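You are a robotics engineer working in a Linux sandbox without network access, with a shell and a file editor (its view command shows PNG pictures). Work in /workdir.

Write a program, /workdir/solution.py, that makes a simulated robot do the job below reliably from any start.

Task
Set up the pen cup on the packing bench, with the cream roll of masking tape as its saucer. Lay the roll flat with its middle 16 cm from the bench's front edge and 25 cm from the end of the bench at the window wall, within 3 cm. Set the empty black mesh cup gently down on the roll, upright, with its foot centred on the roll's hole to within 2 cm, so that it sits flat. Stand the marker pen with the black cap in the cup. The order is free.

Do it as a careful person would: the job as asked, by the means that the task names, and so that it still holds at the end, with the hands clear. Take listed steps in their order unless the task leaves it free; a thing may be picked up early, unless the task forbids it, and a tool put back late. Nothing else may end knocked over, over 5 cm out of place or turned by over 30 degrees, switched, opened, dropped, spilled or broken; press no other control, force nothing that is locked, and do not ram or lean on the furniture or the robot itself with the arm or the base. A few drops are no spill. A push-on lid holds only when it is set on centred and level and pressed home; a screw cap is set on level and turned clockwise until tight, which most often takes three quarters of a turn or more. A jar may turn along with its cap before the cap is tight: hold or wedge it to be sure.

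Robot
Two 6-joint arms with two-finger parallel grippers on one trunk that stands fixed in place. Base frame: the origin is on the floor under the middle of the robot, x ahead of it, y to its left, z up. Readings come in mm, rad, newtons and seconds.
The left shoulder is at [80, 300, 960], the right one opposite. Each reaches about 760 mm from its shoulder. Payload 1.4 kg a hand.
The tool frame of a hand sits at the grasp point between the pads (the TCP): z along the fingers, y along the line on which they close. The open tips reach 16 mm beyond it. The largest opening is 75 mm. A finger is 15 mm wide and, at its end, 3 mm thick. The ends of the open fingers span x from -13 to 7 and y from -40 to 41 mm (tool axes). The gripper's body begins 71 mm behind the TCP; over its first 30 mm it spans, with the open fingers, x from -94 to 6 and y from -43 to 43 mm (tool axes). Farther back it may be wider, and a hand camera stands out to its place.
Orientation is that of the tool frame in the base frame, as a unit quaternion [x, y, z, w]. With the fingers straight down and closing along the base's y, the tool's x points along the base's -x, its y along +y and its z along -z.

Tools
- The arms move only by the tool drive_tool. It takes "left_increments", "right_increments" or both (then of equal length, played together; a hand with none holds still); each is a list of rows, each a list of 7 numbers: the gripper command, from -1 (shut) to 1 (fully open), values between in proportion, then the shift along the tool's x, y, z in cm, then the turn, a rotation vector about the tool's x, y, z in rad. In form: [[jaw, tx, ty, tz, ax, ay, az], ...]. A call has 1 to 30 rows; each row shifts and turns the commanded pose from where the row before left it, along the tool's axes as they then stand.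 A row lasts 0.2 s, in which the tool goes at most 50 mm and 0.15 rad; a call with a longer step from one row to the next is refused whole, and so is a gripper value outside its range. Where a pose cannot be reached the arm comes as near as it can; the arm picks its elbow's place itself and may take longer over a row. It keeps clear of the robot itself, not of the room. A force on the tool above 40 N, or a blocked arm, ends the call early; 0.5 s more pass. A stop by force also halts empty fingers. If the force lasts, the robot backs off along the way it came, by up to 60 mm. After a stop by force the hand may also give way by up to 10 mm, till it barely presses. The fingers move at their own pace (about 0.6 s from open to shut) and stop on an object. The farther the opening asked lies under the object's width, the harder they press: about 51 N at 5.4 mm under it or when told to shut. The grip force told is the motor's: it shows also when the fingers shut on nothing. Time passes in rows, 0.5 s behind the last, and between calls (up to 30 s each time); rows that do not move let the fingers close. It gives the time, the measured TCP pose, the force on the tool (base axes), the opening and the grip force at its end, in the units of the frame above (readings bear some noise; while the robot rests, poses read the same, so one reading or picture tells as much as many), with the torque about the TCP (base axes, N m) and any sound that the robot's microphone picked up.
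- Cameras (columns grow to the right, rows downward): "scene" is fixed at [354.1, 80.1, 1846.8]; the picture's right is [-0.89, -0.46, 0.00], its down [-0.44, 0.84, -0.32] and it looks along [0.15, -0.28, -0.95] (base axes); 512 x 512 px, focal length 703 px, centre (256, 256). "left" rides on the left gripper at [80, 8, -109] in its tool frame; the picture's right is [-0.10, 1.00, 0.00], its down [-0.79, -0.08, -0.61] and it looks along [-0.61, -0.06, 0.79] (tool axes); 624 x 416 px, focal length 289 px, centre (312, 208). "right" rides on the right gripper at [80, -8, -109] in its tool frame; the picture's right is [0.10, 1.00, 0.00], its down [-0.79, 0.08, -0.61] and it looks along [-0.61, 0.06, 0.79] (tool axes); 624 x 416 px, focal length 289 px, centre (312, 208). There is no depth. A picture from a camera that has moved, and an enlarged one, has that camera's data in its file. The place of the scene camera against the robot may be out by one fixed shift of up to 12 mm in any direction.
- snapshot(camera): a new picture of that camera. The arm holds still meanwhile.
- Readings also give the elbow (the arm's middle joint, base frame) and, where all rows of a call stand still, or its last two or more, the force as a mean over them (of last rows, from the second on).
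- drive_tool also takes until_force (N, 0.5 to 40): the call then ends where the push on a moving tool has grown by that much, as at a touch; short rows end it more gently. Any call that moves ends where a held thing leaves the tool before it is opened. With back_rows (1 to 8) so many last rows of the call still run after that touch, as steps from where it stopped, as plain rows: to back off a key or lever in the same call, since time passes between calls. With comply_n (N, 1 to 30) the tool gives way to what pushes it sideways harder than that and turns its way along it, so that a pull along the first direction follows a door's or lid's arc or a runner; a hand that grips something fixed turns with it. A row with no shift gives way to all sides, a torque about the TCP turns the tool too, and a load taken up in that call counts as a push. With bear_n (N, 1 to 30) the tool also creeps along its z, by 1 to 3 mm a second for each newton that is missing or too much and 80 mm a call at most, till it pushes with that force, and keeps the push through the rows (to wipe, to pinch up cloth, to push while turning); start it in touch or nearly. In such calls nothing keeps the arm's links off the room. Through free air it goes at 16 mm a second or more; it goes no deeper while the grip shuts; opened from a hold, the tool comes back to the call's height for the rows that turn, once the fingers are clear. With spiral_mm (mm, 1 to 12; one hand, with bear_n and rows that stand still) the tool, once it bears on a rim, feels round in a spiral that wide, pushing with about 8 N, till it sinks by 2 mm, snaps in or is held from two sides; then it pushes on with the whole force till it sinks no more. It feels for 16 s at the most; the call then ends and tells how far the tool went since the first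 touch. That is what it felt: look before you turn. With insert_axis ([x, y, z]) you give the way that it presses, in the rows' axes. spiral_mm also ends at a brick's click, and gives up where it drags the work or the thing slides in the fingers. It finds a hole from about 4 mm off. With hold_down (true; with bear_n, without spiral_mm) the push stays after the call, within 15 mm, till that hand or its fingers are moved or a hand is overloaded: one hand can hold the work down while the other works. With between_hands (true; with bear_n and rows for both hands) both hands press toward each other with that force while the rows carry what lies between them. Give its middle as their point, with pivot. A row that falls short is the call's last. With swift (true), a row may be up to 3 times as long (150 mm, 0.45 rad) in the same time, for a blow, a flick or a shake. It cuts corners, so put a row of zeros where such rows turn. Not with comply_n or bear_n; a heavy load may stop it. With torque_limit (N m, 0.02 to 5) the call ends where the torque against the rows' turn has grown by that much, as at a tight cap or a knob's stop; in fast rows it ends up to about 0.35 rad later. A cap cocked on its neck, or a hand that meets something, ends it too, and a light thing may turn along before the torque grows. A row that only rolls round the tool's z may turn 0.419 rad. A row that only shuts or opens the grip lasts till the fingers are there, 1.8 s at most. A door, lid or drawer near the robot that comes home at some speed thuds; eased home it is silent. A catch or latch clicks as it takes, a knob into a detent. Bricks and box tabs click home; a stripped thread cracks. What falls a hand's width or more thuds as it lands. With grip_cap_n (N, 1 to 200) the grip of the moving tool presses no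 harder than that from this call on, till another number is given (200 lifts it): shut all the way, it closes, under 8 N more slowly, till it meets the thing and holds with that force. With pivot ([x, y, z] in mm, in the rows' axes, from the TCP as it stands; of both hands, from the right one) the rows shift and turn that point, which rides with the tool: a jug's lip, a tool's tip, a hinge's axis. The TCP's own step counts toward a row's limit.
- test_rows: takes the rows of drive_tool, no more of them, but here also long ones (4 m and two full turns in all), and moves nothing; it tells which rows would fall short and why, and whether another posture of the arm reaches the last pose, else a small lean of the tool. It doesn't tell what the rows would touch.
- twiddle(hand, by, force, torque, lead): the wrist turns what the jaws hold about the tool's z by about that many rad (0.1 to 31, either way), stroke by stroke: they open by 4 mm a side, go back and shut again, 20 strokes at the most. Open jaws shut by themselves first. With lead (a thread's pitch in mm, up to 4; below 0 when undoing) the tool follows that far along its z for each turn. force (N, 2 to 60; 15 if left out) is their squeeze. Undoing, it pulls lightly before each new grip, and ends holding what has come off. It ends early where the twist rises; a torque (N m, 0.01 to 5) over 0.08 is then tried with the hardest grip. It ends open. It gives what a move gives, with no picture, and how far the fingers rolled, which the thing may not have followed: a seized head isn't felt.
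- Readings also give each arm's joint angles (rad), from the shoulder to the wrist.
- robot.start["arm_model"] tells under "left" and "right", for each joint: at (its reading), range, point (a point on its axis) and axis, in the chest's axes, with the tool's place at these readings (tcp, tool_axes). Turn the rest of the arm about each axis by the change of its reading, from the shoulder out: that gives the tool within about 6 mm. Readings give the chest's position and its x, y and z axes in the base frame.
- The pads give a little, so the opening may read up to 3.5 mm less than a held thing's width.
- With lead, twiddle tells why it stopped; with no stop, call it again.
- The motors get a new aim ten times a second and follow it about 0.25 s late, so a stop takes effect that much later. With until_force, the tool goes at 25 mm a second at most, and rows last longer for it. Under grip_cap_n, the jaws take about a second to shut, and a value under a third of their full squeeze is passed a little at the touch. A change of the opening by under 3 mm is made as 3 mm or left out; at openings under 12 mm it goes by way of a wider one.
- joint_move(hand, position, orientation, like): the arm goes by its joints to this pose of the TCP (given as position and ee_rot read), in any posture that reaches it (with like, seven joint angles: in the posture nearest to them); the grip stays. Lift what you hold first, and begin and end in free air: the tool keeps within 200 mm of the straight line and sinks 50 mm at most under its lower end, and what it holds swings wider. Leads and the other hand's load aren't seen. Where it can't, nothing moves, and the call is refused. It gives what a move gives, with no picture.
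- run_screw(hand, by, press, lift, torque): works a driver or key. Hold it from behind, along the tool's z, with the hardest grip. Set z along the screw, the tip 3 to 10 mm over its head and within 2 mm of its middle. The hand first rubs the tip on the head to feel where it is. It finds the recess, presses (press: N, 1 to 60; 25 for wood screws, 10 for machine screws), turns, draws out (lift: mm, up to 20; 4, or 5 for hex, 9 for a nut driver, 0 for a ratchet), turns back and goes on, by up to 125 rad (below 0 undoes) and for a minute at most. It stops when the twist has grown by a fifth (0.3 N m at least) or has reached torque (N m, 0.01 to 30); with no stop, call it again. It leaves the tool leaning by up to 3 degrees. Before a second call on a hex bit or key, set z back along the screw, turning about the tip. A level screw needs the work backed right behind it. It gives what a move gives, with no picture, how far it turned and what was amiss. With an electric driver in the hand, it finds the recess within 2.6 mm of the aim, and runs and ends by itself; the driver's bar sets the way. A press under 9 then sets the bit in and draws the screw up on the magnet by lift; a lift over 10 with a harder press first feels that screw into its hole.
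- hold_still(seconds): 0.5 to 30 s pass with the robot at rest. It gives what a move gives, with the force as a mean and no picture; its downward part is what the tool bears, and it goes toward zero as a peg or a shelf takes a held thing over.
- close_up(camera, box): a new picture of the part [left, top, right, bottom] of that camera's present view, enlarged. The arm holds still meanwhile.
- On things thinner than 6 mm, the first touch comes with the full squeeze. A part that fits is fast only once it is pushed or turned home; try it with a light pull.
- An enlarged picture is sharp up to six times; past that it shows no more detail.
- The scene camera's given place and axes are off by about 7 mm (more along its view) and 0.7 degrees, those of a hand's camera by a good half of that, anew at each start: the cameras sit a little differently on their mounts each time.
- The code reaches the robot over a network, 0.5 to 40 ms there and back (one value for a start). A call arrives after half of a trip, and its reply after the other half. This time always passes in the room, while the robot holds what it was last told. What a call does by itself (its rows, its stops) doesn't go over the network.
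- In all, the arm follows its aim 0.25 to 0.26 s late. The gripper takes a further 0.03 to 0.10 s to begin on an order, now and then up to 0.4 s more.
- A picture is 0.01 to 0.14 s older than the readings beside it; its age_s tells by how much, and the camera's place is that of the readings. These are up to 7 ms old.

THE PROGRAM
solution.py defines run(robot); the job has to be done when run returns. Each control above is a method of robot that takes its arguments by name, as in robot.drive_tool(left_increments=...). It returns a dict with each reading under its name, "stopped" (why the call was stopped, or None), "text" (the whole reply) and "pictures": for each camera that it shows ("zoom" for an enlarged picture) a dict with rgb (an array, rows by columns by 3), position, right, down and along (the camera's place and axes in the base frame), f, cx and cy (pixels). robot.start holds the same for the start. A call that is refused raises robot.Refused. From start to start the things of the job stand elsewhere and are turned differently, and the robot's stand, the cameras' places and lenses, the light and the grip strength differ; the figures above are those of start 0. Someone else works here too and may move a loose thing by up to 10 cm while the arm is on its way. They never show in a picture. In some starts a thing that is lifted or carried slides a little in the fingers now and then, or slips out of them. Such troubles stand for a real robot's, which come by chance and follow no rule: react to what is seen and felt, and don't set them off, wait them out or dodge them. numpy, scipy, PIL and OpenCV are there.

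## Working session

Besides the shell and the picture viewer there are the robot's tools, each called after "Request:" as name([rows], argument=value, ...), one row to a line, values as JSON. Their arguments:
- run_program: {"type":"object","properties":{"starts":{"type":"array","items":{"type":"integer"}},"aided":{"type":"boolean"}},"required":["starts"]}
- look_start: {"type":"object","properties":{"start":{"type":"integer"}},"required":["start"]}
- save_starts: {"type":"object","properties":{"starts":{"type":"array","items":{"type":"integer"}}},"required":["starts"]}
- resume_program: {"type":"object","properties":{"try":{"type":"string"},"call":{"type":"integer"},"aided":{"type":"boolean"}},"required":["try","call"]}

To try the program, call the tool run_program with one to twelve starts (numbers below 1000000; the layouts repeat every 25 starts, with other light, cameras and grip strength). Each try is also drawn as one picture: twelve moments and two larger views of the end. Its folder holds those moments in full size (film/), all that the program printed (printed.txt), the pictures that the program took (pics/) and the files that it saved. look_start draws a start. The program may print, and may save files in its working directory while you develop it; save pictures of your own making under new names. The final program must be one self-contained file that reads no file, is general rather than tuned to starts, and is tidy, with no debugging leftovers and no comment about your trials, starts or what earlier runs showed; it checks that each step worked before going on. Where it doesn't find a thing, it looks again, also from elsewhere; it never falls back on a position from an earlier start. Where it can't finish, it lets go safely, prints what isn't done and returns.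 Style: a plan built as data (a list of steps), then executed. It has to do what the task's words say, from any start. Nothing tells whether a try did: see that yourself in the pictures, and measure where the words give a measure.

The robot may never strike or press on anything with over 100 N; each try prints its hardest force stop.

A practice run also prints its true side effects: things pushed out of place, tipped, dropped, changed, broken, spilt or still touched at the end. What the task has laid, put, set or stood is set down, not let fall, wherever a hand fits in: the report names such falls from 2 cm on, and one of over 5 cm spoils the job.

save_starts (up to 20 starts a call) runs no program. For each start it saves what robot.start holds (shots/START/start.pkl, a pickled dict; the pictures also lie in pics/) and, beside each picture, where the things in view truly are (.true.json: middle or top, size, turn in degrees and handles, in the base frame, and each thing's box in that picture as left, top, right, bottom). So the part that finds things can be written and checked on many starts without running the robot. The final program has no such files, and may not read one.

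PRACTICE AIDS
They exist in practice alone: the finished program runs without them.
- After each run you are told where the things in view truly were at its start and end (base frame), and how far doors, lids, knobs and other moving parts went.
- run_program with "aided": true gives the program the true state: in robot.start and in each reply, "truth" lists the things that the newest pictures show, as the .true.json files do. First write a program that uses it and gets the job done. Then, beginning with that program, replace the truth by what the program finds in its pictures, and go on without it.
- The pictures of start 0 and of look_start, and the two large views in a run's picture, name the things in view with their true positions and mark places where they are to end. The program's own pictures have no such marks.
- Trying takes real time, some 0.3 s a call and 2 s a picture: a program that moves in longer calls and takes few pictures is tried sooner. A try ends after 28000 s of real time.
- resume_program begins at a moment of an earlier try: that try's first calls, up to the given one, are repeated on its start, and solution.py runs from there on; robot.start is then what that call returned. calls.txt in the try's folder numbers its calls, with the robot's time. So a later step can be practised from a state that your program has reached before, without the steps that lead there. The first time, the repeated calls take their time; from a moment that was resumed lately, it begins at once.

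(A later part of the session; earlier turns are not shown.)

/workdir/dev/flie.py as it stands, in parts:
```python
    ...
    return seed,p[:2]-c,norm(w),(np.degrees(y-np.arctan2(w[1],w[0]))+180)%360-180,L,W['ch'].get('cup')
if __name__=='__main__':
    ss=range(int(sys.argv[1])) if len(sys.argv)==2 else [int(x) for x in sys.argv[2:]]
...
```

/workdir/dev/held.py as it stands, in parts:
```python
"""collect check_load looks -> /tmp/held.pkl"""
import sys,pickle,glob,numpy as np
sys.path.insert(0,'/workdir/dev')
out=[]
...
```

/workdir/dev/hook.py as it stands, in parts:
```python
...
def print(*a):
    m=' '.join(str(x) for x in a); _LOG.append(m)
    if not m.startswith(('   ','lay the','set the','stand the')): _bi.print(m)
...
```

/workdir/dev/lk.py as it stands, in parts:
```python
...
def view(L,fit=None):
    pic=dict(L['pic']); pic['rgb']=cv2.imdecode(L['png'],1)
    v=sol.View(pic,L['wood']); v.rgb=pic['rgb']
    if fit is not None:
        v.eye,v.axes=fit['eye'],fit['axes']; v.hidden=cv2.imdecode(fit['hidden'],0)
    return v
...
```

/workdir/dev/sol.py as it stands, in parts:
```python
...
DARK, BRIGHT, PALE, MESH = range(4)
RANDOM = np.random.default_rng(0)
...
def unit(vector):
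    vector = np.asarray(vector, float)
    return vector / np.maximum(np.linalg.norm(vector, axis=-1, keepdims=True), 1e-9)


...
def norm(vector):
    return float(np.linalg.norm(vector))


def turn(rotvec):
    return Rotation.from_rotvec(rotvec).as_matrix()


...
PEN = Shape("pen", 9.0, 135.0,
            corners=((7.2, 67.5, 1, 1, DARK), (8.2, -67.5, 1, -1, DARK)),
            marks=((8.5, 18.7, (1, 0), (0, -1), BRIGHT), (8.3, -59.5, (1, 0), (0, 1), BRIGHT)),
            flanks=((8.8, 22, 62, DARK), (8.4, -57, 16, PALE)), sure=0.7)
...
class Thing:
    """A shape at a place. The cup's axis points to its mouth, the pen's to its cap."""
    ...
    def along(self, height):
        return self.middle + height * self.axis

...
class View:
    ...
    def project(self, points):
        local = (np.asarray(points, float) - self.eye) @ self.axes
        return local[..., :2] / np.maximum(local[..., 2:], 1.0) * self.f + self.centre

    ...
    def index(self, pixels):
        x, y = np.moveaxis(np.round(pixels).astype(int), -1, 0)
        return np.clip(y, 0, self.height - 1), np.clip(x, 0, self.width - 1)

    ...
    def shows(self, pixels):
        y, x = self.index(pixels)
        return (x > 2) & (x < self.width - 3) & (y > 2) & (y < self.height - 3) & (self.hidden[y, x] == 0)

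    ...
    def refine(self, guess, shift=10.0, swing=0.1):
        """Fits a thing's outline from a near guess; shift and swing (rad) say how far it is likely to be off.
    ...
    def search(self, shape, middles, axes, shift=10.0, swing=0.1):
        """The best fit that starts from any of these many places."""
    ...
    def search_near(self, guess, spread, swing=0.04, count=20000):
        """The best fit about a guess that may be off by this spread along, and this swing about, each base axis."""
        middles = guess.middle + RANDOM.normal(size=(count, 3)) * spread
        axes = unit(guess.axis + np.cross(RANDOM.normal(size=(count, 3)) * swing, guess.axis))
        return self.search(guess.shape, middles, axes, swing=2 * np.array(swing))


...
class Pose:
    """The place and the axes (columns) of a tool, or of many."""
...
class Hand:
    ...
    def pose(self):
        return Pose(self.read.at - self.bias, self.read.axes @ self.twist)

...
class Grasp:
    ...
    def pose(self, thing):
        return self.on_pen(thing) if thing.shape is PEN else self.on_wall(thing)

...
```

View /workdir/view/a.png

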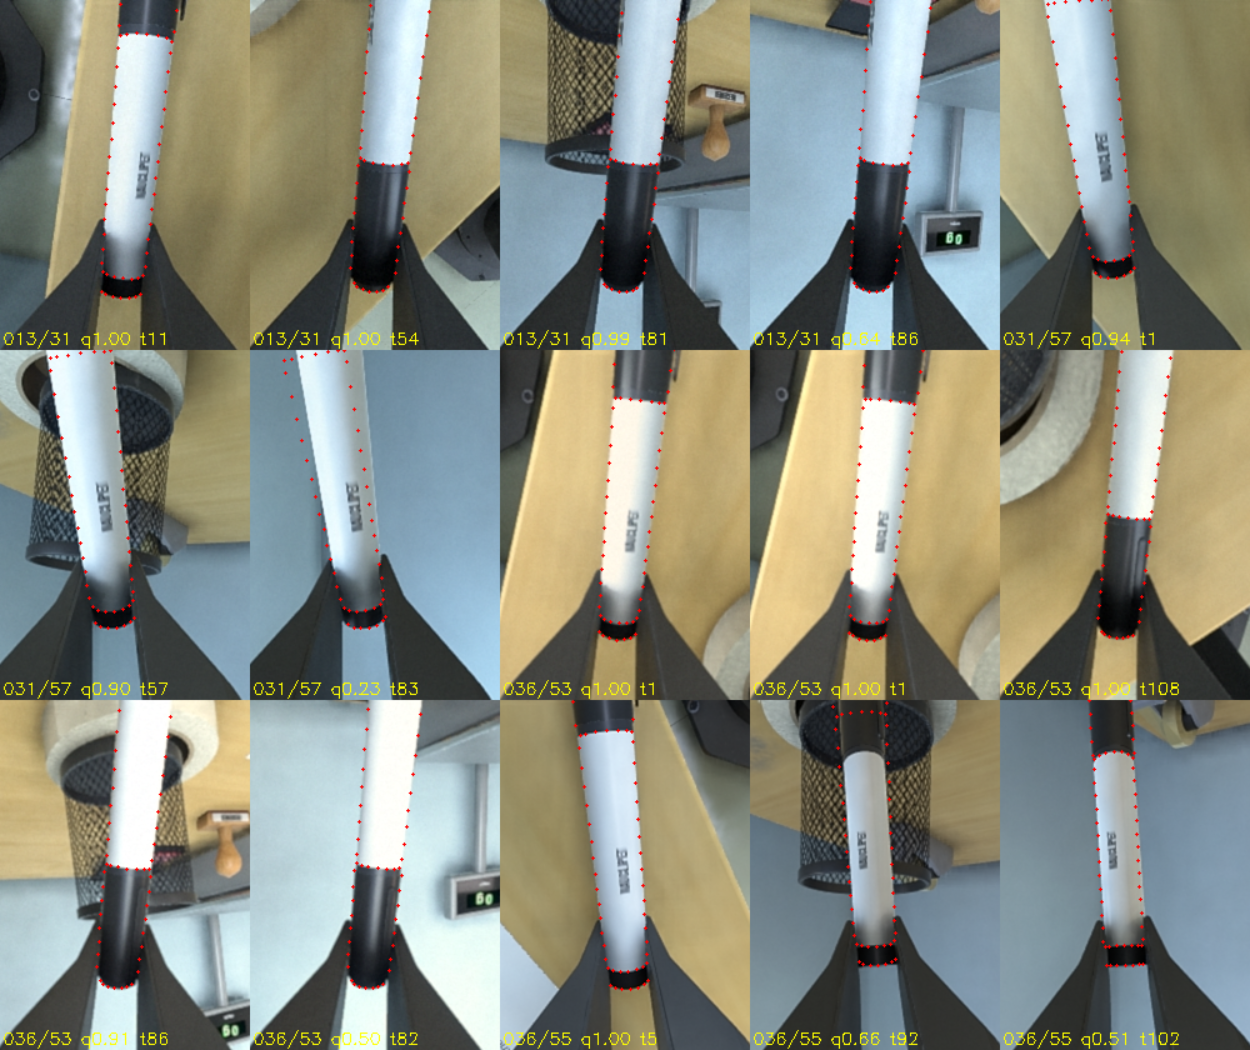

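```bash
cd /workdir && cat > dev/hp.py <<'E'
import sys,pickle,numpy as np,cv2,itertools
sys.path.insert(0,'/workdir/dev'); import sol,lk
from sol import *
from multiprocessing import Pool
np.set_printoptions(precision=1,suppress=True,linewidth=200)
cv2.setNumThreads(1)
D=[d for d in pickle.load(open('/tmp/held.pkl','rb')) if d['fits'][0]['shape']=='pen']
GAIN=float(sys.argv[1])
def tune(v,pen):
    px=v.project(pen.along(np.linspace(-40,10,30)[:,None])); px=px[v.shows(px)]
    tint=np.median(v.warm[v.index(px)])
    v.cues[PALE]=np.clip(1.2-np.abs(v.warm-tint)/GAIN,-0.2,1.2)*np.clip((v.light+0.9)/0.4,0,1)
def slid(pose,load,count):
    sw=turn(RANDOM.normal(size=(count,3))*[0.02,0.3,0.02]); sh=RANDOM.normal(size=(count,3))*[8,1.5,8]
    return pose.at+(sw@load.middle+sh)@pose.axes.T, sw@load.axis@pose.axes.T
def seq(g):
    out=[]; load=None
    for d in g:
        v=lk.view(d,d['fits'][0]); pose=Pose(d['at'],d['axes']); m,a=d['fits'][0]['guess']
        first=abs(a[2])<0.15 and (load is None or d['call']-call>10)
        call=d['call']
        if first or load is None: load=Thing(PEN,pose.axes.T@(m-pose.at),pose.axes.T@a)
        held=Thing(PEN,pose.at+pose.axes@load.middle,pose.axes@load.axis)
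        tune(v,held)
        s=v.search_near(held,2.5,0.03,6000); q1=s.quality; wide=False
        if s.quality<PEN.sure+0.15:
            w=v.search(PEN,*slid(pose,load,60000)); wide=True
            s=max(s,w,key=lambda f:f.quality)
        new=Thing(PEN,pose.axes.T@(s.middle-pose.at),pose.axes.T@s.axis)
        tip=lambda t:t.middle+67.5*np.sign(t.axis[0])*t.axis
        out.append((d['run'],d['i'],first,abs(a[2]),q1,s.quality,tip(new)-tip(load),tip(new)))
        load=new
    return out
if __name__=='__main__':
    G=[list(g) for _,g in itertools.groupby(D,lambda d:d['run'])]
    with Pool(2) as p: R=sum(p.map(seq,G,1),[])
    for name,sel in (('first',lambda r:r[2]),('mid',lambda r:not r[2] and r[3]<.955),('last',lambda r:not r[2] and r[3]>=.955)):
        S=[r for r in R if sel(r)]; e=np.array([r[6] for r in S])
        print(name,len(S),'q',np.percentile([r[5] for r in S],[0,5,20,50]).round(2).tolist(),'dtip mean',e.mean(0),'sd',e.std(0))
    for r in R:
        if r[5]<.75 or norm(r[6])>10: print(r[0],r[1],r[2],'%.2f q %.2f %.2f'%r[3:6],r[6],r[7])
E
for g in 0.2 0.35; do python3 dev/hp.py $g | head -30; done
```

```text
first 68 q [0.87, 0.98, 1.0, 1.0] dtip mean [ 0.5  0.  -0.1] sd [0.8 2.2 3. ]
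mid 61 q [0.83, 0.89, 0.92, 0.95] dtip mean [0.2 0.  1.5] sd [3.5 1.1 9. ]
last 53 q [0.41, 0.44, 0.53, 0.76] dtip mean [-0.1  0.1  0.3] sd [1.2 0.8 6.7]
012_start0 42 False 0.98 q 0.70 0.70 [ 0.1 -0.2  0.2] [116.4   1.7  11.2]
012_start16 45 False 0.98 q 0.44 0.44 [-0.2 -0.1 -1.3] [115.5  -0.8  27.7]
012_start4 43 False 0.98 q 0.46 0.46 [-1.5  0.8 10.1] [114.7   2.9  25.3]
012_start9 48 False 0.98 q 0.63 0.63 [-0.  -0.7  2. ] [114.7  -0.7  34.7]
013_start35 54 False 0.98 q 0.47 0.54 [ 0.2  1.1 -3.2] [117.6   0.7   9.3]
013_start36 59 False 0.98 q 0.50 0.50 [0.  0.7 2.2] [113.3  -1.   39.4]
013_start42 42 False 0.98 q 0.69 0.69 [  0.3  -0.4 -10.7] [115.8  -0.7  -6.1]
013_start47 54 False 0.98 q 0.44 0.45 [-2.4  0.8 14.1] [113.4   2.1  35.1]
014_start26 66 False 0.98 q 0.58 0.59 [-1.2 -0.3  5.9] [112.3   0.4  39.2]
014_start33 57 False 0.98 q 0.44 0.44 [ 0.4 -0.1 -2.5] [114.9   0.5   0.2]
015_start25 55 False 0.01 q 1.00 1.00 [ 4.2 -1.  -9.1] [69.7  1.  -1.8]
015_start25 90 False 0.98 q 0.43 0.43 [  0.7  -0.7 -10.3] [118.1   0.2   4.1]
015_start37 80 False 0.98 q 0.74 0.74 [ 0.5  1.1 -5.6] [115.9  -0.6  10.8]
015_start39 98 False 0.98 q 0.49 0.49 [ 1.2 -0.2 -4.3] [117.9   0.   15.1]
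021_start117 19 False 0.98 q 0.41 0.41 [-3.9  3.7 24.4] [116.5   3.8  39. ]
025_start137 73 False 0.98 q 0.71 0.71 [ 0.1 -0.3 -0.6] [113.2   0.5  32.6]
026_start50 57 False 0.98 q 0.57 0.57 [ 1.2 -0.6 -5.3] [115.5   0.4  -9.7]
026_start63 66 False 0.97 q 0.44 0.53 [-3.4  0.5 21.4] [113.6  -1.5  33.5]
027_start137 31 False 0.98 q 0.71 0.71 [  1.9   0.9 -11.2] [114.6   0.2  22.9]
031_start54 68 False 0.98 q 0.55 0.55 [ 0.1 -1.  -2. ] [114.9  -0.5  18.4]
031_start66 65 False 0.98 q 0.50 0.50 [-0.1  1.4  1.7] [117.2  -0.2  28.1]
036_start50 67 False 0.98 q 0.53 0.53 [-2.5 -1.2 14.4] [111.9   0.1  28.7]
036_start55 51 False 0.92 q 0.69 0.94 [-24.9   0.1  65.6] [89.1  0.8 98.3]
036_start61 52 False 0.98 q 0.75 0.75 [ 0.7  0.1 -5.7] [116.7  -0.2  22.5]
036_start63 58 False 0.98 q 0.51 0.51 [ 0.3 -0.8 -3.2] [118.8  -1.9  10.6]
first 68 q [0.94, 1.0, 1.0, 1.0] dtip mean [ 0.5  0.  -0.4] sd [0.8 2.2 3. ]
mid 61 q [0.83, 0.87, 0.9, 0.96] dtip mean [ 0.3 -0.   1.3] sd [3.  1.  8.6]
last 53 q [0.42, 0.44, 0.47, 0.61] dtip mean [-0.6  0.3  2.6] sd [1.2 0.6 5.7]
012_start0 42 False 0.98 q 0.49 0.51 [-2.4  1.2 17.2] [114.1   2.5  26.6]
012_start1 48 False 0.98 q 0.69 0.69 [-2.9  0.5 10.5] [110.5   0.7  49.7]
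012_start16 45 False 0.98 q 0.43 0.43 [-0.9  1.2  3.4] [115.3   1.1  29.3]
012_start3 53 False 0.98 q 0.57 0.57 [-0.2  0.3  0.4] [114.8   0.1  25.6]
012_start4 43 False 0.98 q 0.44 0.44 [ 0.3 -0.8 -2.4] [116.4   1.4  12.5]
012_start5 46 False 0.98 q 0.58 0.58 [-0.  -0.6 -3.8] [115.    0.1  30.8]
012_start9 48 False 0.98 q 0.47 0.47 [-0.3  1.3  3.3] [114.6   0.8  35.2]
013_start28 44 False 0.98 q 0.58 0.58 [-0.  -0.7 -1.9] [117.3   0.5  15.3]
013_start35 54 False 0.98 q 0.44 0.44 [-0.2  0.5  2. ] [117.5  -0.1  10.3]
013_start36 59 False 0.98 q 0.47 0.47 [-1.   0.4  7.7] [113.5  -1.2  38.4]
013_start41 43 False 0.98 q 0.74 0.74 [ 0.  -0.4 -1.4] [115.6   1.1  25.4]
013_start42 42 False 0.98 q 0.52 0.53 [-1.8  1.  10.6] [114.    0.5  11.9]
013_start46 44 False 0.98 q 0.79 0.82 [-1.6 -0.1 10.4] [116.8  -1.3  33.1]
013_start47 50 True 0.00 q 1.00 1.00 [  2.3  -0.2 -10.6] [114.9   1.4  25.1]
013_start47 54 False 0.98 q 0.44 0.46 [-1.4  0.9  9. ] [114.1   1.8  31.3]
014_start26 66 False 0.98 q 0.49 0.50 [-2.7  1.1 12.4] [111.4   1.8  42.9]
014_start29 65 False 0.97 q 0.50 0.51 [-1.8  1.4  9.4] [114.4   2.4  26.1]
014_start31 62 False 0.98 q 0.70 0.70 [ 0.3 -0.3 -0.2] [109.   -0.2  39.7]
014_start33 57 False 0.98 q 0.44 0.44 [0.1 0.2 0.3] [114.6   0.8   3.2]
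014_start34 45 False 0.98 q 0.67 0.68 [-1.5  1.2  7.7] [115.2   0.5  40.5]
015_start25 90 False 0.98 q 0.46 0.46 [ 0.3 -0.5 -6.8] [117.7   0.5   8.6]
015_start37 80 False 0.98 q 0.71 0.72 [-0.1  0.9 -1.4] [116.   -0.5  10.3]
015_start39 96 False 0.84 q 0.83 0.86 [-0.6 -0.3 10.9] [115.7   0.6  24.8]
015_start39 98 False 0.98 q 0.49 0.49 [ 0.8  0.2 -1.6] [116.5   0.8  23.2]
015_start42 79 False 0.98 q 0.74 0.74 [ 0.6  1.4 -2.9] [115.8  -0.2  26.4]
021_start117 19 False 0.98 q 0.41 0.42 [-2.4  1.9 15. ] [117.2   2.4  35.6]
025_start137 73 False 0.98 q 0.72 0.72 [ 0.1  0.2 -0.5] [112.9   0.5  34.3]
```

```bash
cd /workdir
cat > dev/hp.py <<'E'
import sys,pickle,numpy as np,cv2,itertools,dataclasses
sys.path.insert(0,'/workdir/dev'); import sol,lk
from sol import *
from multiprocessing import Pool
np.set_printoptions(precision=1,suppress=True,linewidth=200)
cv2.setNumThreads(1)
D=[d for d in pickle.load(open('/tmp/held.pkl','rb')) if d['fits'][0]['shape']=='pen']
MK=dataclasses.replace(PEN,flanks=())
def slid(pose,load,count):
    sw=turn(RANDOM.normal(size=(count,3))*[0.02,0.3,0.02]); sh=RANDOM.normal(size=(count,3))*[8,1.5,8]
    return pose.at+(sw@load.middle+sh)@pose.axes.T, sw@load.axis@pose.axes.T
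def seq(g):
    out=[]; load=None
    for d in g:
        v=lk.view(d,d['fits'][0]); pose=Pose(d['at'],d['axes']); m,a=d['fits'][0]['guess']
        first=abs(a[2])<0.15 and (load is None or d['call']-call>10)
        call=d['call']
        if first or load is None: load=Thing(PEN,pose.axes.T@(m-pose.at),pose.axes.T@a)
        held=Thing(PEN,pose.at+pose.axes@load.middle,pose.axes@load.axis)
        k=v.refine(Thing(MK,held.middle,held.axis),0.5,0.003); mv=norm(k.middle-held.middle)
        fake=[]
        for sh,pv in ((5,0),(0,.15),(0,-.15),(8,.3)):
            R=turn([0,-pv,0]); t=Thing(MK,pose.at+pose.axes@(R@(load.middle-[0,0,7])+[sh,0,7]),pose.axes@R@load.axis)
            f=v.refine(t,0.5,0.003); fake.append((f.quality,norm(f.middle-t.middle)))
        q=None
        if first or k.quality<.5:
            s=v.search_near(held,2.5,0.03,6000)
            if s.quality<PEN.sure+0.15: s=max(s,v.search(PEN,*slid(pose,load,60000)),key=lambda f:f.quality)
            load=Thing(PEN,pose.axes.T@(s.middle-pose.at),pose.axes.T@s.axis); q=s.quality
        out.append((d['run'],d['i'],first,abs(a[2]),k.quality,mv,q,fake,load))
    return out
if __name__=='__main__':
    G=[list(g) for _,g in itertools.groupby(D,lambda d:d['run'])]
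    with Pool(2) as p: R=sum(p.map(seq,G,1),[])
    S=[r for r in R if not r[2]]
    P=lambda x:np.percentile(x,[0,2,10,50,90,98,100]).round(2).tolist()
    print('q',P([r[4] for r in S]),'mv',P([r[5] for r in S]))
    print('first q',P([r[6] for r in R if r[2]]))
    for k in range(4): print('fake',k,'q',P([r[7][k][0] for r in S]),'mv',P([r[7][k][1] for r in S]))
    for r in S:
        if r[4]<.7 or r[5]>1.5: print(r[0],r[1],'%.2f q %.2f mv %.1f'%r[3:6],r[6],r[8].middle,r[8].axis.round(2).tolist())
E
python3 dev/hp.py
```

```text
q [0.0, 0.0, 0.4, 0.92, 1.0, 1.0, 1.0] mv [0.0, 0.0, 0.1, 0.38, 0.7, 0.86, 1.28]
first q [0.87, 0.89, 1.0, 1.0, 1.0, 1.0, 1.0]
fake 0 q [0.0, 0.0, 0.0, 0.05, 0.25, 0.34, 0.35] mv [0.0, 0.0, 0.0, 0.03, 0.28, 0.59, 0.98]
fake 1 q [0.0, 0.0, 0.07, 0.46, 0.9, 0.98, 1.0] mv [0.0, 0.0, 0.04, 0.26, 0.57, 0.84, 0.91]
fake 2 q [0.0, 0.0, 0.04, 0.47, 0.89, 0.93, 1.0] mv [0.0, 0.0, 0.03, 0.24, 0.55, 0.94, 1.19]
fake 3 q [0.0, 0.0, 0.0, 0.02, 0.14, 0.31, 0.35] mv [0.0, 0.0, 0.0, 0.02, 0.1, 0.18, 0.22]
012_start0 40 0.79 q 0.33 mv 0.3 0.9444444179534912 [49.2  0.8  9.8] [1.0, 0.01, -0.03]
012_start1 46 0.93 q 0.40 mv 0.4 0.9280553460121155 [48.   0.1 22.1] [0.98, 0.0, 0.22]
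012_start16 43 0.88 q 0.38 mv 0.4 1.0 [49.1 -0.1 18.2] [0.99, 0.0, 0.14]
012_start3 51 0.87 q 0.53 mv 0.3 None [46.3 -1.  16.2] [0.99, 0.01, 0.11]
012_start3 53 0.98 q 0.47 mv 0.2 0.45945945382118225 [47.9  0.  16.5] [0.99, 0.01, 0.15]
012_start9 46 0.92 q 0.46 mv 0.7 0.9714285731315613 [48.6 -0.2 19.4] [0.99, -0.01, 0.16]
013_start28 44 0.98 q 0.62 mv 0.4 None [48.1 -0.6 17.5] [0.99, 0.01, 0.11]
013_start31 71 0.90 q 0.46 mv 0.5 0.9976364374160767 [49.2 -0.2 17.7] [-0.99, 0.0, -0.16]
013_start35 52 0.78 q 0.46 mv 0.5 0.9597299098968506 [50.6 -0.3 10.3] [1.0, -0.0, -0.06]
013_start36 57 0.89 q 0.51 mv 0.9 None [45.8  1.1 22.9] [0.98, -0.01, 0.18]
013_start36 59 0.98 q 0.20 mv 0.4 0.4736842215061188 [47.9 -1.1 22.1] [0.99, -0.01, 0.17]
013_start42 40 0.76 q 0.60 mv 0.4 None [47.6  1.1  5.2] [1.0, -0.01, -0.09]
013_start42 42 0.98 q 0.67 mv 0.3 None [47.6  1.1  5.2] [1.0, -0.01, -0.09]
013_start46 42 0.87 q 0.00 mv 0.0 1.0 [51.8 -0.4 12.6] [1.0, -0.0, 0.05]
013_start46 44 0.98 q 0.00 mv 0.0 0.37142857909202576 [50.9 -0.5 17.7] [0.99, -0.01, 0.14]
014_start26 64 0.90 q 0.53 mv 0.5 None [46.5  1.8 17.9] [0.99, 0.01, 0.14]
014_start26 66 0.98 q 0.60 mv 0.6 None [46.5  1.8 17.9] [0.99, 0.01, 0.14]
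014_start29 63 0.82 q 0.50 mv 0.1 None [48.2  0.3 10.6] [1.0, -0.01, 0.01]
014_start29 65 0.97 q 0.54 mv 0.5 None [48.2  0.3 10.6] [1.0, -0.01, 0.01]
014_start31 62 0.98 q 0.67 mv 0.2 None [42.5 -1.9 26.1] [0.95, -0.01, 0.31]
014_start34 43 0.91 q 0.00 mv 0.0 0.9459459185600281 [50.4 -0.4 20.2] [0.98, -0.01, 0.19]
014_start41 41 0.89 q 0.60 mv 0.1 None [47.1 -0.6 22. ] [0.98, 0.01, 0.18]
014_start41 43 0.98 q 0.52 mv 0.5 None [47.1 -0.6 22. ] [0.98, 0.01, 0.18]
015_start25 88 0.83 q 0.67 mv 0.6 None [49.1  2.7 11.4] [1.0, 0.01, 0.02]
015_start25 90 0.98 q 0.43 mv 0.4 0.45945945382118225 [48.4  1.3 16.9] [0.99, 0.01, 0.15]
015_start39 73 0.82 q 0.40 mv 0.4 0.8377403020858765 [47.6 -0.1 16.7] [0.99, 0.01, 0.11]
015_start39 98 0.98 q 0.53 mv 0.3 None [48.2 -0.1 13.7] [1.0, 0.02, 0.06]
021_start117 17 0.84 q 0.46 mv 0.5 0.9459459185600281 [52.   0.9 18.1] [1.0, 0.0, 0.07]
026_start51 52 0.93 q 0.57 mv 0.1 None [46.  -1.7 23.2] [0.97, -0.01, 0.25]
026_start51 54 0.98 q 0.50 mv 0.1 None [46.  -1.7 23.2] [0.97, -0.01, 0.25]
026_start61 65 0.88 q 0.54 mv 0.6 None [45.6 -0.3 18.1] [0.99, 0.0, 0.15]
026_start61 67 0.98 q 0.46 mv 0.4 0.45945945382118225 [47.7  0.4 16.1] [0.99, -0.0, 0.14]
026_start63 64 0.85 q 0.46 mv 0.2 0.8947368264198303 [49.1 -1.2 12.5] [1.0, -0.01, 0.05]
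027_start137 29 0.91 q 0.00 mv 0.0 0.9722222089767456 [46.7 -0.6 20. ] [0.98, 0.0, 0.2]
031_start54 66 0.84 q 0.53 mv 0.1 None [47.3  0.9 11.2] [1.0, -0.01, 0.02]
031_start54 68 0.98 q 0.40 mv 0.4 0.45945945382118225 [46.7  0.1 17.1] [0.99, -0.0, 0.14]
031_start57 56 0.83 q 0.00 mv 0.0 0.8996577809254328 [47.2  0.7 17.6] [1.0, 0.01, 0.07]
031_start57 58 0.98 q 0.00 mv 0.0 0.24137930572032928 [45.9  2.8 19.7] [0.99, 0.05, 0.1]
031_start66 63 0.90 q 0.00 mv 0.0 0.9736841917037964 [50.  -0.3 19.4] [0.99, -0.01, 0.16]
036_start55 51 0.92 q 0.01 mv 0.0 0.892610490322113 [35.7  0.1 57.8] [0.88, 0.02, 0.47]
036_start61 50 0.88 q 0.47 mv 0.5 0.9574275612831116 [49.4 -0.2 17.1] [0.99, 0.0, 0.15]
036_start63 56 0.85 q 0.46 mv 0.5 0.8857142925262451 [51.2 -0.8  9.7] [1.0, -0.02, 0.04]
```

```bash
cd /workdir && python3 - <<'E'
s=open('dev/hp.py').read()
a=s.index("        k=v.refine("); b=s.index("    return out")
s=s[:a]+'''        fake=[]; c=1; q=None
        if not first:
            c=stripes(v,held)@ref
            for sh,pv in ((2,0),(4,0),(0,.1),(0,.2),(0,.35)):
                R=turn([0,-pv,0]); t=Thing(MK,pose.at+pose.axes@(R@(load.middle-[0,0,7])+[sh,0,7]),pose.axes@R@load.axis)
                fake.append(stripes(v,t)@ref)
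        if first or c<.8:
            s=v.search_near(held,2.5,0.03,6000)
            if s.quality<PEN.sure+0.15: s=max(s,v.search(PEN,*slid(pose,load,60000)),key=lambda f:f.quality)
            load=Thing(PEN,pose.axes.T@(s.middle-pose.at),pose.axes.T@s.axis); q=s.quality; ref=stripes(v,s)
        out.append((d['run'],d['i'],first,abs(a[2]),c,0,q,fake,load))
'''+s[b:]
s=s.replace("def seq(g):",'''SIG=float(sys.argv[1])
def stripes(v,t):
    px=v.project(t.along(np.arange(-66,66.0)[:,None]))
    return unit(np.diff(cv2.GaussianBlur(v.light,(0,0),SIG)[v.index(px)]))
def seq(g):''')
s=s.replace("for k in range(4): print('fake',k,'q',P([r[7][k][0] for r in S]),'mv',P([r[7][k][1] for r in S]))","for k in range(5): print('fake',k,P([r[7][k] for r in S]))").replace("r[4]<.7 or r[5]>1.5","r[4]<.88")
open('dev/hp.py','w').write(s)
E
python3 dev/hp.py 3; python3 dev/hp.py 2
```

```text
q [-0.13, 0.48, 0.64, 0.85, 0.93, 0.96, 0.97] mv [0.0, 0.0, 0.0, 0.0, 0.0, 0.0, 0.0]
first q [0.87, 0.94, 1.0, 1.0, 1.0, 1.0, 1.0]
fake 0 [-0.27, 0.21, 0.32, 0.6, 0.87, 0.93, 0.96]
fake 1 [-0.33, 0.04, 0.08, 0.22, 0.54, 0.72, 0.8]
fake 2 [-0.06, 0.27, 0.47, 0.76, 0.89, 0.91, 0.95]
fake 3 [-0.15, -0.0, 0.21, 0.51, 0.82, 0.87, 0.9]
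fake 4 [-0.36, -0.25, -0.15, 0.22, 0.49, 0.71, 0.88]
012_start0 40 0.79 q 0.48 mv 0.0 0.9444444179534912 [49.2  0.8  9.8] [1.0, 0.01, -0.03]
012_start0 42 0.98 q 0.86 mv 0.0 None [49.2  0.8  9.8] [1.0, 0.01, -0.03]
012_start1 46 0.93 q 0.64 mv 0.0 0.9280553460121155 [48.   0.1 22.1] [0.98, 0.0, 0.22]
012_start16 43 0.88 q 0.70 mv 0.0 1.0 [49.1 -0.1 18.2] [0.99, 0.0, 0.14]
012_start21 54 0.81 q 0.87 mv 0.0 None [49.1 -0.2  9.8] [1.0, 0.0, -0.01]
012_start21 56 0.98 q 0.69 mv 0.0 0.45945945382118225 [46.5 -0.6 20.2] [0.99, -0.02, 0.17]
012_start3 51 0.87 q 0.68 mv 0.0 0.9722222089767456 [48.6 -0.3 14. ] [1.0, -0.0, 0.09]
012_start3 53 0.98 q 0.86 mv 0.0 None [48.6 -0.3 14. ] [1.0, -0.0, 0.09]
012_start4 41 0.83 q 0.84 mv 0.0 None [48.9  1.5 11.2] [1.0, 0.02, 0.04]
012_start4 43 0.98 q 0.86 mv 0.0 None [48.9  1.5 11.2] [1.0, 0.02, 0.04]
012_start5 46 0.98 q 0.86 mv 0.0 None [49.   0.6 20.6] [0.98, 0.01, 0.19]
012_start9 46 0.92 q 0.68 mv 0.0 0.9722222089767456 [48.4 -0.1 20.6] [0.98, -0.0, 0.19]
013_start28 42 0.88 q 0.87 mv 0.0 None [48.1 -0.6 17.5] [0.99, 0.01, 0.11]
013_start28 44 0.98 q 0.86 mv 0.0 None [48.1 -0.6 17.5] [0.99, 0.01, 0.11]
013_start31 71 0.90 q 0.60 mv 0.0 0.9969161748886108 [49.1 -0.2 18. ] [-0.99, 0.0, -0.17]
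013_start35 52 0.78 q 0.61 mv 0.0 0.9629359841346741 [50.6 -0.4  9.9] [1.0, -0.01, -0.06]
013_start35 54 0.98 q 0.85 mv 0.0 None [50.6 -0.4  9.9] [1.0, -0.01, -0.06]
013_start36 57 0.89 q 0.57 mv 0.0 1.0 [47.7 -0.8 21.2] [0.99, -0.01, 0.15]
013_start41 41 0.89 q 0.84 mv 0.0 None [47.5 -0.2 19.2] [0.99, 0.01, 0.13]
013_start41 43 0.98 q 0.84 mv 0.0 None [47.5 -0.2 19.2] [0.99, 0.01, 0.13]
013_start42 40 0.76 q 0.66 mv 0.0 0.8888888955116272 [48.4 -0.2  5.9] [1.0, 0.0, -0.07]
013_start42 42 0.98 q 0.76 mv 0.0 0.4571428596973419 [47.6 -0.2  5.9] [1.0, 0.0, -0.06]
013_start43 53 0.86 q 0.85 mv 0.0 None [46.4  0.8 17.7] [0.99, 0.01, 0.1]
013_start43 55 0.98 q 0.84 mv 0.0 None [46.4  0.8 17.7] [0.99, 0.01, 0.1]
013_start46 42 0.87 q 0.85 mv 0.0 None [52.  -0.5 14.4] [1.0, -0.01, 0.08]
013_start46 44 0.98 q 0.80 mv 0.0 0.3888888955116272 [50.9 -0.9 17.5] [0.99, -0.02, 0.13]
013_start47 52 0.85 q 0.81 mv 0.0 None [47.8  0.7 18.1] [0.99, 0.01, 0.12]
013_start48 56 0.90 q 0.85 mv 0.0 None [47.7  0.1 18.2] [0.99, 0.01, 0.16]
014_start26 64 0.90 q 0.79 mv 0.0 0.8997079133987427 [48.   0.2 17.3] [0.99, 0.0, 0.14]
014_start27 46 0.98 q 0.86 mv 0.0 None [47.6 -0.  20.5] [0.98, -0.0, 0.19]
014_start29 63 0.82 q 0.72 mv 0.0 0.9166666865348816 [49.2  0.6 11.1] [1.0, 0.0, 0.03]
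014_start29 65 0.97 q 0.86 mv 0.0 None [49.2  0.6 11.1] [1.0, 0.0, 0.03]
014_start30 45 0.98 q 0.86 mv 0.0 None [48.2  0.5 18.1] [0.99, 0.01, 0.14]
014_start31 62 0.98 q 0.87 mv 0.0 None [42.6 -1.9 25.2] [0.96, -0.01, 0.29]
014_start32 40 0.82 q 0.60 mv 0.0 0.9418957233428955 [46.1 -0.6 13.4] [1.0, -0.01, 0.01]
014_start34 43 0.91 q 0.50 mv 0.0 0.9459459185600281 [50.4 -0.4 20.2] [0.98, -0.01, 0.19]
014_start41 41 0.89 q 0.75 mv 0.0 1.0 [49.4  0.4 16.9] [0.99, -0.0, 0.12]
014_start41 43 0.98 q 0.87 mv 0.0 None [49.4  0.4 16.9] [0.99, -0.0, 0.12]
014_start48 41 0.89 q 0.86 mv 0.0 None [46.9 -0.6 18.6] [0.98, 0.01, 0.17]
014_start48 43 0.98 q 0.84 mv 0.0 None [46.9 -0.6 18.6] [0.98, 0.01, 0.17]
015_start25 55 0.01 q 0.83 mv 0.0 None [2.8 1.7 9.7] [0.99, -0.01, -0.16]
015_start25 67 0.83 q 0.85 mv 0.0 None [47.3  1.  12.2] [1.0, -0.01, 0.03]
015_start25 88 0.83 q 0.66 mv 0.0 0.9714285731315613 [50.5  0.5  9.6] [1.0, 0.0, 0.01]
015_start25 90 0.98 q 0.81 mv 0.0 None [50.5  0.5  9.6] [1.0, 0.0, 0.01]
015_start37 54 0.00 q 0.65 mv 0.0 1.0 [ 1.5 -0.9 11.7] [0.99, -0.0, -0.13]
015_start37 66 0.79 q 0.79 mv 0.0 0.911206066608429 [47.7 -1.2 10.6] [1.0, -0.01, 0.01]
015_start37 78 0.80 q 0.80 mv 0.0 0.9079387784004211 [48.9 -0.9 10.8] [1.0, -0.0, -0.02]
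015_start39 61 0.01 q 0.82 mv 0.0 None [ 2.1 -1.   9.9] [0.99, 0.0, -0.13]
015_start39 73 0.82 q 0.53 mv 0.0 0.8180357217788696 [48.  -0.2 15.1] [1.0, 0.01, 0.09]
015_start39 96 0.84 q 0.71 mv 0.0 0.8362562656402588 [48.8  0.3 16.1] [0.99, 0.0, 0.11]
015_start39 98 0.98 q 0.84 mv 0.0 None [48.8  0.3 16.1] [0.99, 0.0, 0.11]
015_start42 53 0.00 q 0.83 mv 0.0 None [ 1.  -0.4 10.5] [-0.99, 0.0, 0.15]
015_start42 65 0.90 q 0.83 mv 0.0 None [50.   0.1 19.1] [0.98, 0.01, 0.17]
015_start42 77 0.90 q 0.83 mv 0.0 None [49.1 -0.5 19.4] [0.98, -0.0, 0.18]
015_start42 79 0.98 q 0.84 mv 0.0 None [49.1 -0.5 19.4] [0.98, -0.0, 0.18]
021_start117 17 0.84 q 0.71 mv 0.0 0.9459459185600281 [52.3  0.8 16.6] [1.0, -0.0, 0.05]
021_start117 19 0.98 q 0.87 mv 0.0 None [52.3  0.8 16.6] [1.0, -0.0, 0.05]
025_start137 71 0.90 q 0.88 mv 0.0 None [47.7  0.7 19.7] [0.98, 0.01, 0.19]
025_start137 73 0.98 q 0.83 mv 0.0 None [47.7  0.7 19.7] [0.98, 0.01, 0.19]
026_start50 57 0.98 q 0.74 mv 0.0 0.49900513887405396 [48.2  0.3  4. ] [0.99, 0.01, -0.15]
026_start51 52 0.93 q 0.80 mv 0.0 None [46.1 -1.8 22.3] [0.97, -0.01, 0.23]
026_start51 54 0.98 q 0.79 mv 0.0 0.5263158082962036 [47.6 -0.3 20.6] [0.97, -0.01, 0.23]
026_start61 65 0.88 q 0.68 mv 0.0 0.9714285731315613 [48.   0.2 16.1] [0.99, -0.0, 0.14]
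026_start63 64 0.85 q 0.58 mv 0.0 0.8918918967247009 [49.2 -1.2 12.1] [1.0, -0.01, 0.05]
027_start137 29 0.91 q 0.79 mv 0.0 0.9714285731315613 [47.  -0.5 17.3] [0.99, 0.0, 0.14]
031_start54 66 0.84 q 0.74 mv 0.0 0.8888888955116272 [48.8 -0.2  9.2] [1.0, -0.0, 0.01]
031_start54 68 0.98 q 0.88 mv 0.0 None [48.8 -0.2  9.2] [1.0, -0.0, 0.01]
031_start57 56 0.83 q 0.74 mv 0.0 0.8965517282485962 [47.1  0.7 17.4] [1.0, 0.01, 0.07]
031_start57 58 0.98 q 0.83 mv 0.0 None [47.1  0.7 17.4] [1.0, 0.01, 0.07]
031_start66 63 0.90 q 0.48 mv 0.0 0.9729729890823364 [50.4 -0.5 17.3] [0.99, -0.01, 0.12]
031_start73 69 0.90 q 0.88 mv 0.0 None [46.3 -0.7 20.7] [0.98, 0.01, 0.21]
032_start71 75 0.98 q 0.80 mv 0.0 None [49.6 -0.6 19.2] [0.99, 0.01, 0.13]
035_start73 33 0.90 q 0.88 mv 0.0 None [48.1 -0.2 19.1] [0.98, 0.0, 0.18]
035_start73 35 0.98 q 0.88 mv 0.0 None [48.1 -0.2 19.1] [0.98, 0.0, 0.18]
036_start50 65 0.81 q 0.88 mv 0.0 None [47.8 -0.3  8.3] [1.0, 0.0, -0.03]
036_start50 67 0.98 q 0.82 mv 0.0 None [47.8 -0.3  8.3] [1.0, 0.0, -0.03]
036_start51 52 0.91 q 0.86 mv 0.0 None [47.8 -1.4 20.5] [0.98, -0.0, 0.19]
036_start51 54 0.98 q 0.87 mv 0.0 None [47.8 -1.4 20.5] [0.98, -0.0, 0.19]
036_start53 74 0.93 q 0.82 mv 0.0 None [42.   1.8 30.1] [-0.95, -0.01, -0.33]
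036_start53 76 0.98 q 0.84 mv 0.0 None [42.   1.8 30.1] [-0.95, -0.01, -0.33]
036_start55 51 0.92 q -0.13 mv 0.0 0.8906922936439514 [35.8  0.1 57.6] [0.89, 0.02, 0.46]
036_start61 50 0.88 q 0.70 mv 0.0 0.9581618309020996 [49.6 -0.2 16.1] [0.99, 0.0, 0.13]
036_start63 56 0.85 q 0.50 mv 0.0 0.8857142925262451 [51.  -0.7 10.5] [1.0, -0.02, 0.05]
q [-0.04, 0.31, 0.49, 0.81, 0.91, 0.93, 0.96] mv [0.0, 0.0, 0.0, 0.0, 0.0, 0.0, 0.0]
first q [0.87, 0.94, 1.0, 1.0, 1.0, 1.0, 1.0]
fake 0 [-0.25, 0.07, 0.14, 0.41, 0.81, 0.92, 0.95]
fake 1 [-0.34, -0.05, 0.01, 0.11, 0.3, 0.57, 0.64]
fake 2 [-0.01, 0.13, 0.29, 0.65, 0.86, 0.9, 0.93]
fake 3 [-0.15, 0.03, 0.11, 0.4, 0.69, 0.78, 0.85]
fake 4 [-0.44, -0.35, -0.18, 0.14, 0.38, 0.54, 0.76]
012_start0 40 0.79 q 0.29 mv 0.0 0.9444444179534912 [49.2  0.8  9.8] [1.0, 0.01, -0.03]
012_start0 42 0.98 q 0.85 mv 0.0 None [49.2  0.8  9.8] [1.0, 0.01, -0.03]
012_start1 46 0.93 q 0.47 mv 0.0 0.9280553460121155 [48.   0.1 22.1] [0.98, 0.0, 0.22]
012_start16 43 0.88 q 0.57 mv 0.0 1.0 [49.1 -0.1 18.2] [0.99, 0.0, 0.14]
012_start21 54 0.81 q 0.84 mv 0.0 None [49.1 -0.2  9.8] [1.0, 0.0, -0.01]
012_start21 56 0.98 q 0.60 mv 0.0 0.45945945382118225 [46.5 -0.6 20.2] [0.99, -0.02, 0.17]
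012_start3 51 0.87 q 0.55 mv 0.0 0.9722222089767456 [48.6 -0.3 14. ] [1.0, -0.0, 0.09]
012_start3 53 0.98 q 0.82 mv 0.0 None [48.6 -0.3 14. ] [1.0, -0.0, 0.09]
012_start4 41 0.83 q 0.81 mv 0.0 None [48.9  1.5 11.2] [1.0, 0.02, 0.04]
012_start4 43 0.98 q 0.78 mv 0.0 0.45945945382118225 [48.8  0.7 10.9] [1.0, 0.01, 0.05]
012_start5 46 0.98 q 0.85 mv 0.0 None [49.   0.6 20.6] [0.98, 0.01, 0.19]
012_start9 46 0.92 q 0.64 mv 0.0 0.9722222089767456 [48.3 -0.  21.1] [0.98, -0.0, 0.2]
013_start28 42 0.88 q 0.83 mv 0.0 None [48.1 -0.6 17.4] [0.99, 0.01, 0.11]
013_start28 44 0.98 q 0.83 mv 0.0 None [48.1 -0.6 17.4] [0.99, 0.01, 0.11]
013_start31 71 0.90 q 0.44 mv 0.0 0.9930039644241333 [46.5  0.2 23.5] [-0.97, -0.0, -0.23]
013_start35 52 0.78 q 0.51 mv 0.0 0.9660020470619202 [50.7 -0.4  9.6] [1.0, -0.01, -0.07]
013_start36 57 0.89 q 0.48 mv 0.0 1.0 [47.8 -0.8 20.8] [0.99, -0.01, 0.14]
013_start36 59 0.98 q 0.83 mv 0.0 None [47.8 -0.8 20.8] [0.99, -0.01, 0.14]
013_start41 41 0.89 q 0.70 mv 0.0 1.0 [47.8  1.3 22.3] [0.98, 0.02, 0.21]
013_start41 43 0.98 q 0.80 mv 0.0 None [47.8  1.3 22.3] [0.98, 0.02, 0.21]
013_start42 40 0.76 q 0.49 mv 0.0 0.8888888955116272 [48.4 -0.2  5.9] [1.0, -0.0, -0.07]
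013_start42 42 0.98 q 0.70 mv 0.0 0.47058823704719543 [48.5 -0.3  2.1] [0.99, -0.0, -0.1]
013_start43 53 0.86 q 0.78 mv 0.0 1.0 [46.3  0.  15.7] [1.0, 0.0, 0.08]
013_start43 55 0.98 q 0.86 mv 0.0 None [46.3  0.  15.7] [1.0, 0.0, 0.08]
013_start46 42 0.87 q 0.80 mv 0.0 1.0 [51.4 -0.5 15.3] [1.0, -0.01, 0.1]
013_start47 52 0.85 q 0.85 mv 0.0 None [47.7  0.7 18.1] [0.99, 0.01, 0.12]
013_start47 54 0.98 q 0.85 mv 0.0 None [47.7  0.7 18.1] [0.99, 0.01, 0.12]
013_start48 56 0.90 q 0.78 mv 0.0 1.0 [46.9 -0.3 18.3] [0.99, -0.0, 0.15]
014_start26 64 0.90 q 0.65 mv 0.0 0.9000922441482544 [48.1  0.2 16.8] [0.99, 0.0, 0.13]
014_start27 44 0.90 q 0.86 mv 0.0 None [47.8  0.1 19.2] [0.99, 0.0, 0.17]
014_start27 46 0.98 q 0.75 mv 0.0 0.4736842215061188 [48.2  0.7 20.4] [0.98, -0.0, 0.18]
014_start29 63 0.82 q 0.48 mv 0.0 0.9132698774337769 [49.4  0.5 10.1] [1.0, 0.01, 0.02]
014_start29 65 0.97 q 0.79 mv 0.0 0.5053437352180481 [48.2  1.1 14.2] [1.0, 0.0, 0.09]
014_start30 45 0.98 q 0.86 mv 0.0 None [48.2  0.4 18.2] [0.99, 0.01, 0.14]
014_start31 62 0.98 q 0.83 mv 0.0 None [42.6 -1.9 25.1] [0.96, -0.01, 0.29]
014_start32 40 0.82 q 0.42 mv 0.0 0.9430140256881714 [46.  -0.6 13.6] [1.0, -0.01, 0.01]
014_start34 43 0.91 q 0.31 mv 0.0 0.9459459185600281 [50.4 -0.4 20.6] [0.98, -0.01, 0.19]
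014_start41 41 0.89 q 0.75 mv 0.0 0.9722222089767456 [48.4  0.9 22.1] [0.98, 0.01, 0.21]
014_start41 43 0.98 q 0.85 mv 0.0 None [48.4  0.9 22.1] [0.98, 0.01, 0.21]
014_start48 41 0.89 q 0.86 mv 0.0 None [46.6 -0.8 20. ] [0.98, 0.0, 0.2]
014_start48 43 0.98 q 0.84 mv 0.0 None [46.6 -0.8 20. ] [0.98, 0.0, 0.2]
015_start25 55 0.01 q 0.77 mv 0.0 0.9979380369186401 [3.1 1.3 9.4] [0.99, -0.0, -0.17]
015_start25 67 0.83 q 0.78 mv 0.0 0.9957330226898193 [47.5  0.3 12.8] [1.0, 0.01, 0.06]
015_start25 88 0.83 q 0.63 mv 0.0 0.9714285731315613 [50.4  0.5 10.1] [1.0, 0.0, 0.02]
015_start25 90 0.98 q 0.74 mv 0.0 0.4444444477558136 [48.5  1.1 16.3] [0.99, 0.01, 0.14]
015_start37 54 0.00 q 0.53 mv 0.0 1.0 [ 1.5 -0.9 11.7] [0.99, -0.0, -0.13]
015_start37 66 0.79 q 0.70 mv 0.0 0.9108589291572571 [47.8 -1.2 10.1] [1.0, -0.01, 0.0]
015_start37 78 0.80 q 0.82 mv 0.0 None [49.5 -1.  10.8] [1.0, -0.0, -0.02]
015_start37 80 0.98 q 0.68 mv 0.0 0.5 [45.5 -1.2 22.3] [0.99, -0.02, 0.14]
015_start39 61 0.01 q 0.81 mv 0.0 None [ 2.2 -1.   9.8] [0.99, 0.0, -0.14]
015_start39 73 0.82 q 0.35 mv 0.0 0.8213728070259094 [47.9 -0.2 15.3] [1.0, 0.01, 0.09]
015_start39 96 0.84 q 0.57 mv 0.0 0.8376210927963257 [49.   0.3 15.5] [0.99, 0.01, 0.1]
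015_start39 98 0.98 q 0.81 mv 0.0 None [49.   0.3 15.5] [0.99, 0.01, 0.1]
015_start42 53 0.00 q 0.77 mv 0.0 1.0 [ 1.4 -1.2 10.6] [-0.99, 0.0, 0.15]
015_start42 65 0.90 q 0.76 mv 0.0 0.831999659538269 [49.2 -0.4 19.8] [0.98, -0.0, 0.18]
015_start42 77 0.90 q 0.72 mv 0.0 0.8447167873382568 [48.4 -1.2 19.5] [0.98, -0.01, 0.18]
021_start117 17 0.84 q 0.55 mv 0.0 0.9459459185600281 [52.1  0.9 17.4] [1.0, -0.0, 0.06]
021_start117 19 0.98 q 0.86 mv 0.0 None [52.1  0.9 17.4] [1.0, -0.0, 0.06]
025_start137 71 0.90 q 0.86 mv 0.0 None [47.6  0.6 20.7] [0.98, 0.01, 0.21]
025_start137 73 0.98 q 0.85 mv 0.0 None [47.6  0.6 20.7] [0.98, 0.01, 0.21]
026_start50 55 0.70 q 0.81 mv 0.0 None [48.  -0.2  2.3] [0.99, 0.01, -0.17]
026_start50 57 0.98 q 0.65 mv 0.0 0.4912107288837433 [47.3  0.3  7. ] [0.99, 0.02, -0.12]
026_start51 52 0.93 q 0.75 mv 0.0 0.8888888955116272 [47.7 -0.9 20.1] [0.98, -0.01, 0.21]
026_start51 54 0.98 q 0.85 mv 0.0 None [47.7 -0.9 20.1] [0.98, -0.01, 0.21]
026_start61 65 0.88 q 0.50 mv 0.0 0.9714285731315613 [47.9  0.2 16.5] [0.99, -0.0, 0.15]
026_start61 67 0.98 q 0.88 mv 0.0 None [47.9  0.2 16.5] [0.99, -0.0, 0.15]
026_start63 64 0.85 q 0.50 mv 0.0 0.8918918967247009 [49.4 -1.3 11. ] [1.0, -0.02, 0.03]
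027_start137 29 0.91 q 0.65 mv 0.0 0.9722222089767456 [46.7 -0.7 20.1] [0.98, 0.0, 0.2]
031_start54 66 0.84 q 0.70 mv 0.0 0.8888888955116272 [48.5 -0.1 10.3] [1.0, -0.0, 0.03]
031_start54 68 0.98 q 0.75 mv 0.0 0.45945945382118225 [48.3 -0.4 10.1] [1.0, -0.0, 0.03]
031_start57 56 0.83 q 0.81 mv 0.0 None [47.3 -0.5 17.5] [1.0, 0.0, 0.08]
031_start57 58 0.98 q 0.80 mv 0.0 None [47.3 -0.5 17.5] [1.0, 0.0, 0.08]
031_start66 63 0.90 q 0.31 mv 0.0 0.9729729890823364 [50.3 -0.4 17.9] [0.99, -0.01, 0.13]
031_start66 65 0.98 q 0.85 mv 0.0 None [50.3 -0.4 17.9] [0.99, -0.01, 0.13]
032_start71 75 0.98 q 0.75 mv 0.0 0.45945945382118225 [49.  -0.1 18.5] [0.99, 0.0, 0.13]
032_start73 63 0.89 q 0.87 mv 0.0 None [47.7 -0.2 19.8] [0.98, 0.01, 0.18]
032_start73 65 0.98 q 0.85 mv 0.0 None [47.7 -0.2 19.8] [0.98, 0.01, 0.18]
035_start73 35 0.98 q 0.86 mv 0.0 None [48.1 -0.2 19.3] [0.98, 0.0, 0.18]
036_start50 65 0.81 q 0.83 mv 0.0 None [48.  -0.4  7.5] [1.0, 0.0, -0.04]
036_start50 67 0.98 q 0.79 mv 0.0 0.5 [45.8  1.  17.6] [1.0, 0.01, 0.09]
036_start51 52 0.91 q 0.84 mv 0.0 None [48.  -1.5 19.3] [0.99, -0.01, 0.17]
036_start51 54 0.98 q 0.78 mv 0.0 0.45945945382118225 [48.9 -1.3 17. ] [0.99, -0.03, 0.15]
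036_start53 74 0.93 q 0.77 mv 0.0 0.8782674670219421 [44.3  0.4 27.8] [-0.95, -0.01, -0.31]
036_start53 76 0.98 q 0.79 mv 0.0 0.5 [46.2  0.2 24.3] [-0.96, 0.0, -0.27]
036_start55 51 0.92 q -0.04 mv 0.0 0.8858458995819092 [35.8  0.2 57.7] [0.84, 0.02, 0.54]
036_start61 50 0.88 q 0.59 mv 0.0 0.9581551551818848 [49.5 -0.2 16.4] [0.99, 0.0, 0.14]
036_start63 56 0.85 q 0.39 mv 0.0 0.8857142925262451 [50.9 -0.7 11.2] [1.0, -0.01, 0.06]
```

```bash
cd /workdir && python3 - <<'E'
s=open('dev/hp.py').read()
s=s.replace("if first or c<.8:","if abs(a[2])<.955:").replace("S=[r for r in R if not r[2]]","S=[r for r in R if r[3]>=.955]")
s=s.replace("P([r[6] for r in R if r[2]]))","P([r[6] for r in R if r[6] is not None]))").replace("r[4]<.88","r[4]<.7")
open('dev/hp.py','w').write(s)
E
python3 dev/hp.py 3 | head -12; python3 dev/hp.py 5 | head -12
```

```text
q [0.7, 0.76, 0.82, 0.9, 0.95, 0.97, 0.97] mv [0.0, 0.0, 0.0, 0.0, 0.0, 0.0, 0.0]
first q [0.82, 0.84, 0.89, 1.0, 1.0, 1.0, 1.0]
fake 0 [0.09, 0.23, 0.34, 0.54, 0.71, 0.75, 0.79]
fake 1 [-0.01, 0.02, 0.08, 0.22, 0.34, 0.4, 0.43]
fake 2 [0.35, 0.6, 0.66, 0.83, 0.9, 0.92, 0.92]
fake 3 [0.0, 0.21, 0.4, 0.59, 0.83, 0.88, 0.89]
fake 4 [-0.34, -0.24, 0.07, 0.28, 0.46, 0.62, 0.89]
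q [0.81, 0.83, 0.86, 0.93, 0.96, 0.98, 0.99] mv [0.0, 0.0, 0.0, 0.0, 0.0, 0.0, 0.0]
first q [0.82, 0.84, 0.89, 1.0, 1.0, 1.0, 1.0]
fake 0 [0.38, 0.54, 0.62, 0.76, 0.84, 0.88, 0.88]
fake 1 [0.11, 0.13, 0.3, 0.45, 0.6, 0.62, 0.67]
fake 2 [0.52, 0.74, 0.79, 0.89, 0.94, 0.95, 0.95]
fake 3 [0.09, 0.41, 0.54, 0.71, 0.89, 0.92, 0.92]
fake 4 [-0.28, -0.06, 0.17, 0.42, 0.6, 0.76, 0.84]
```

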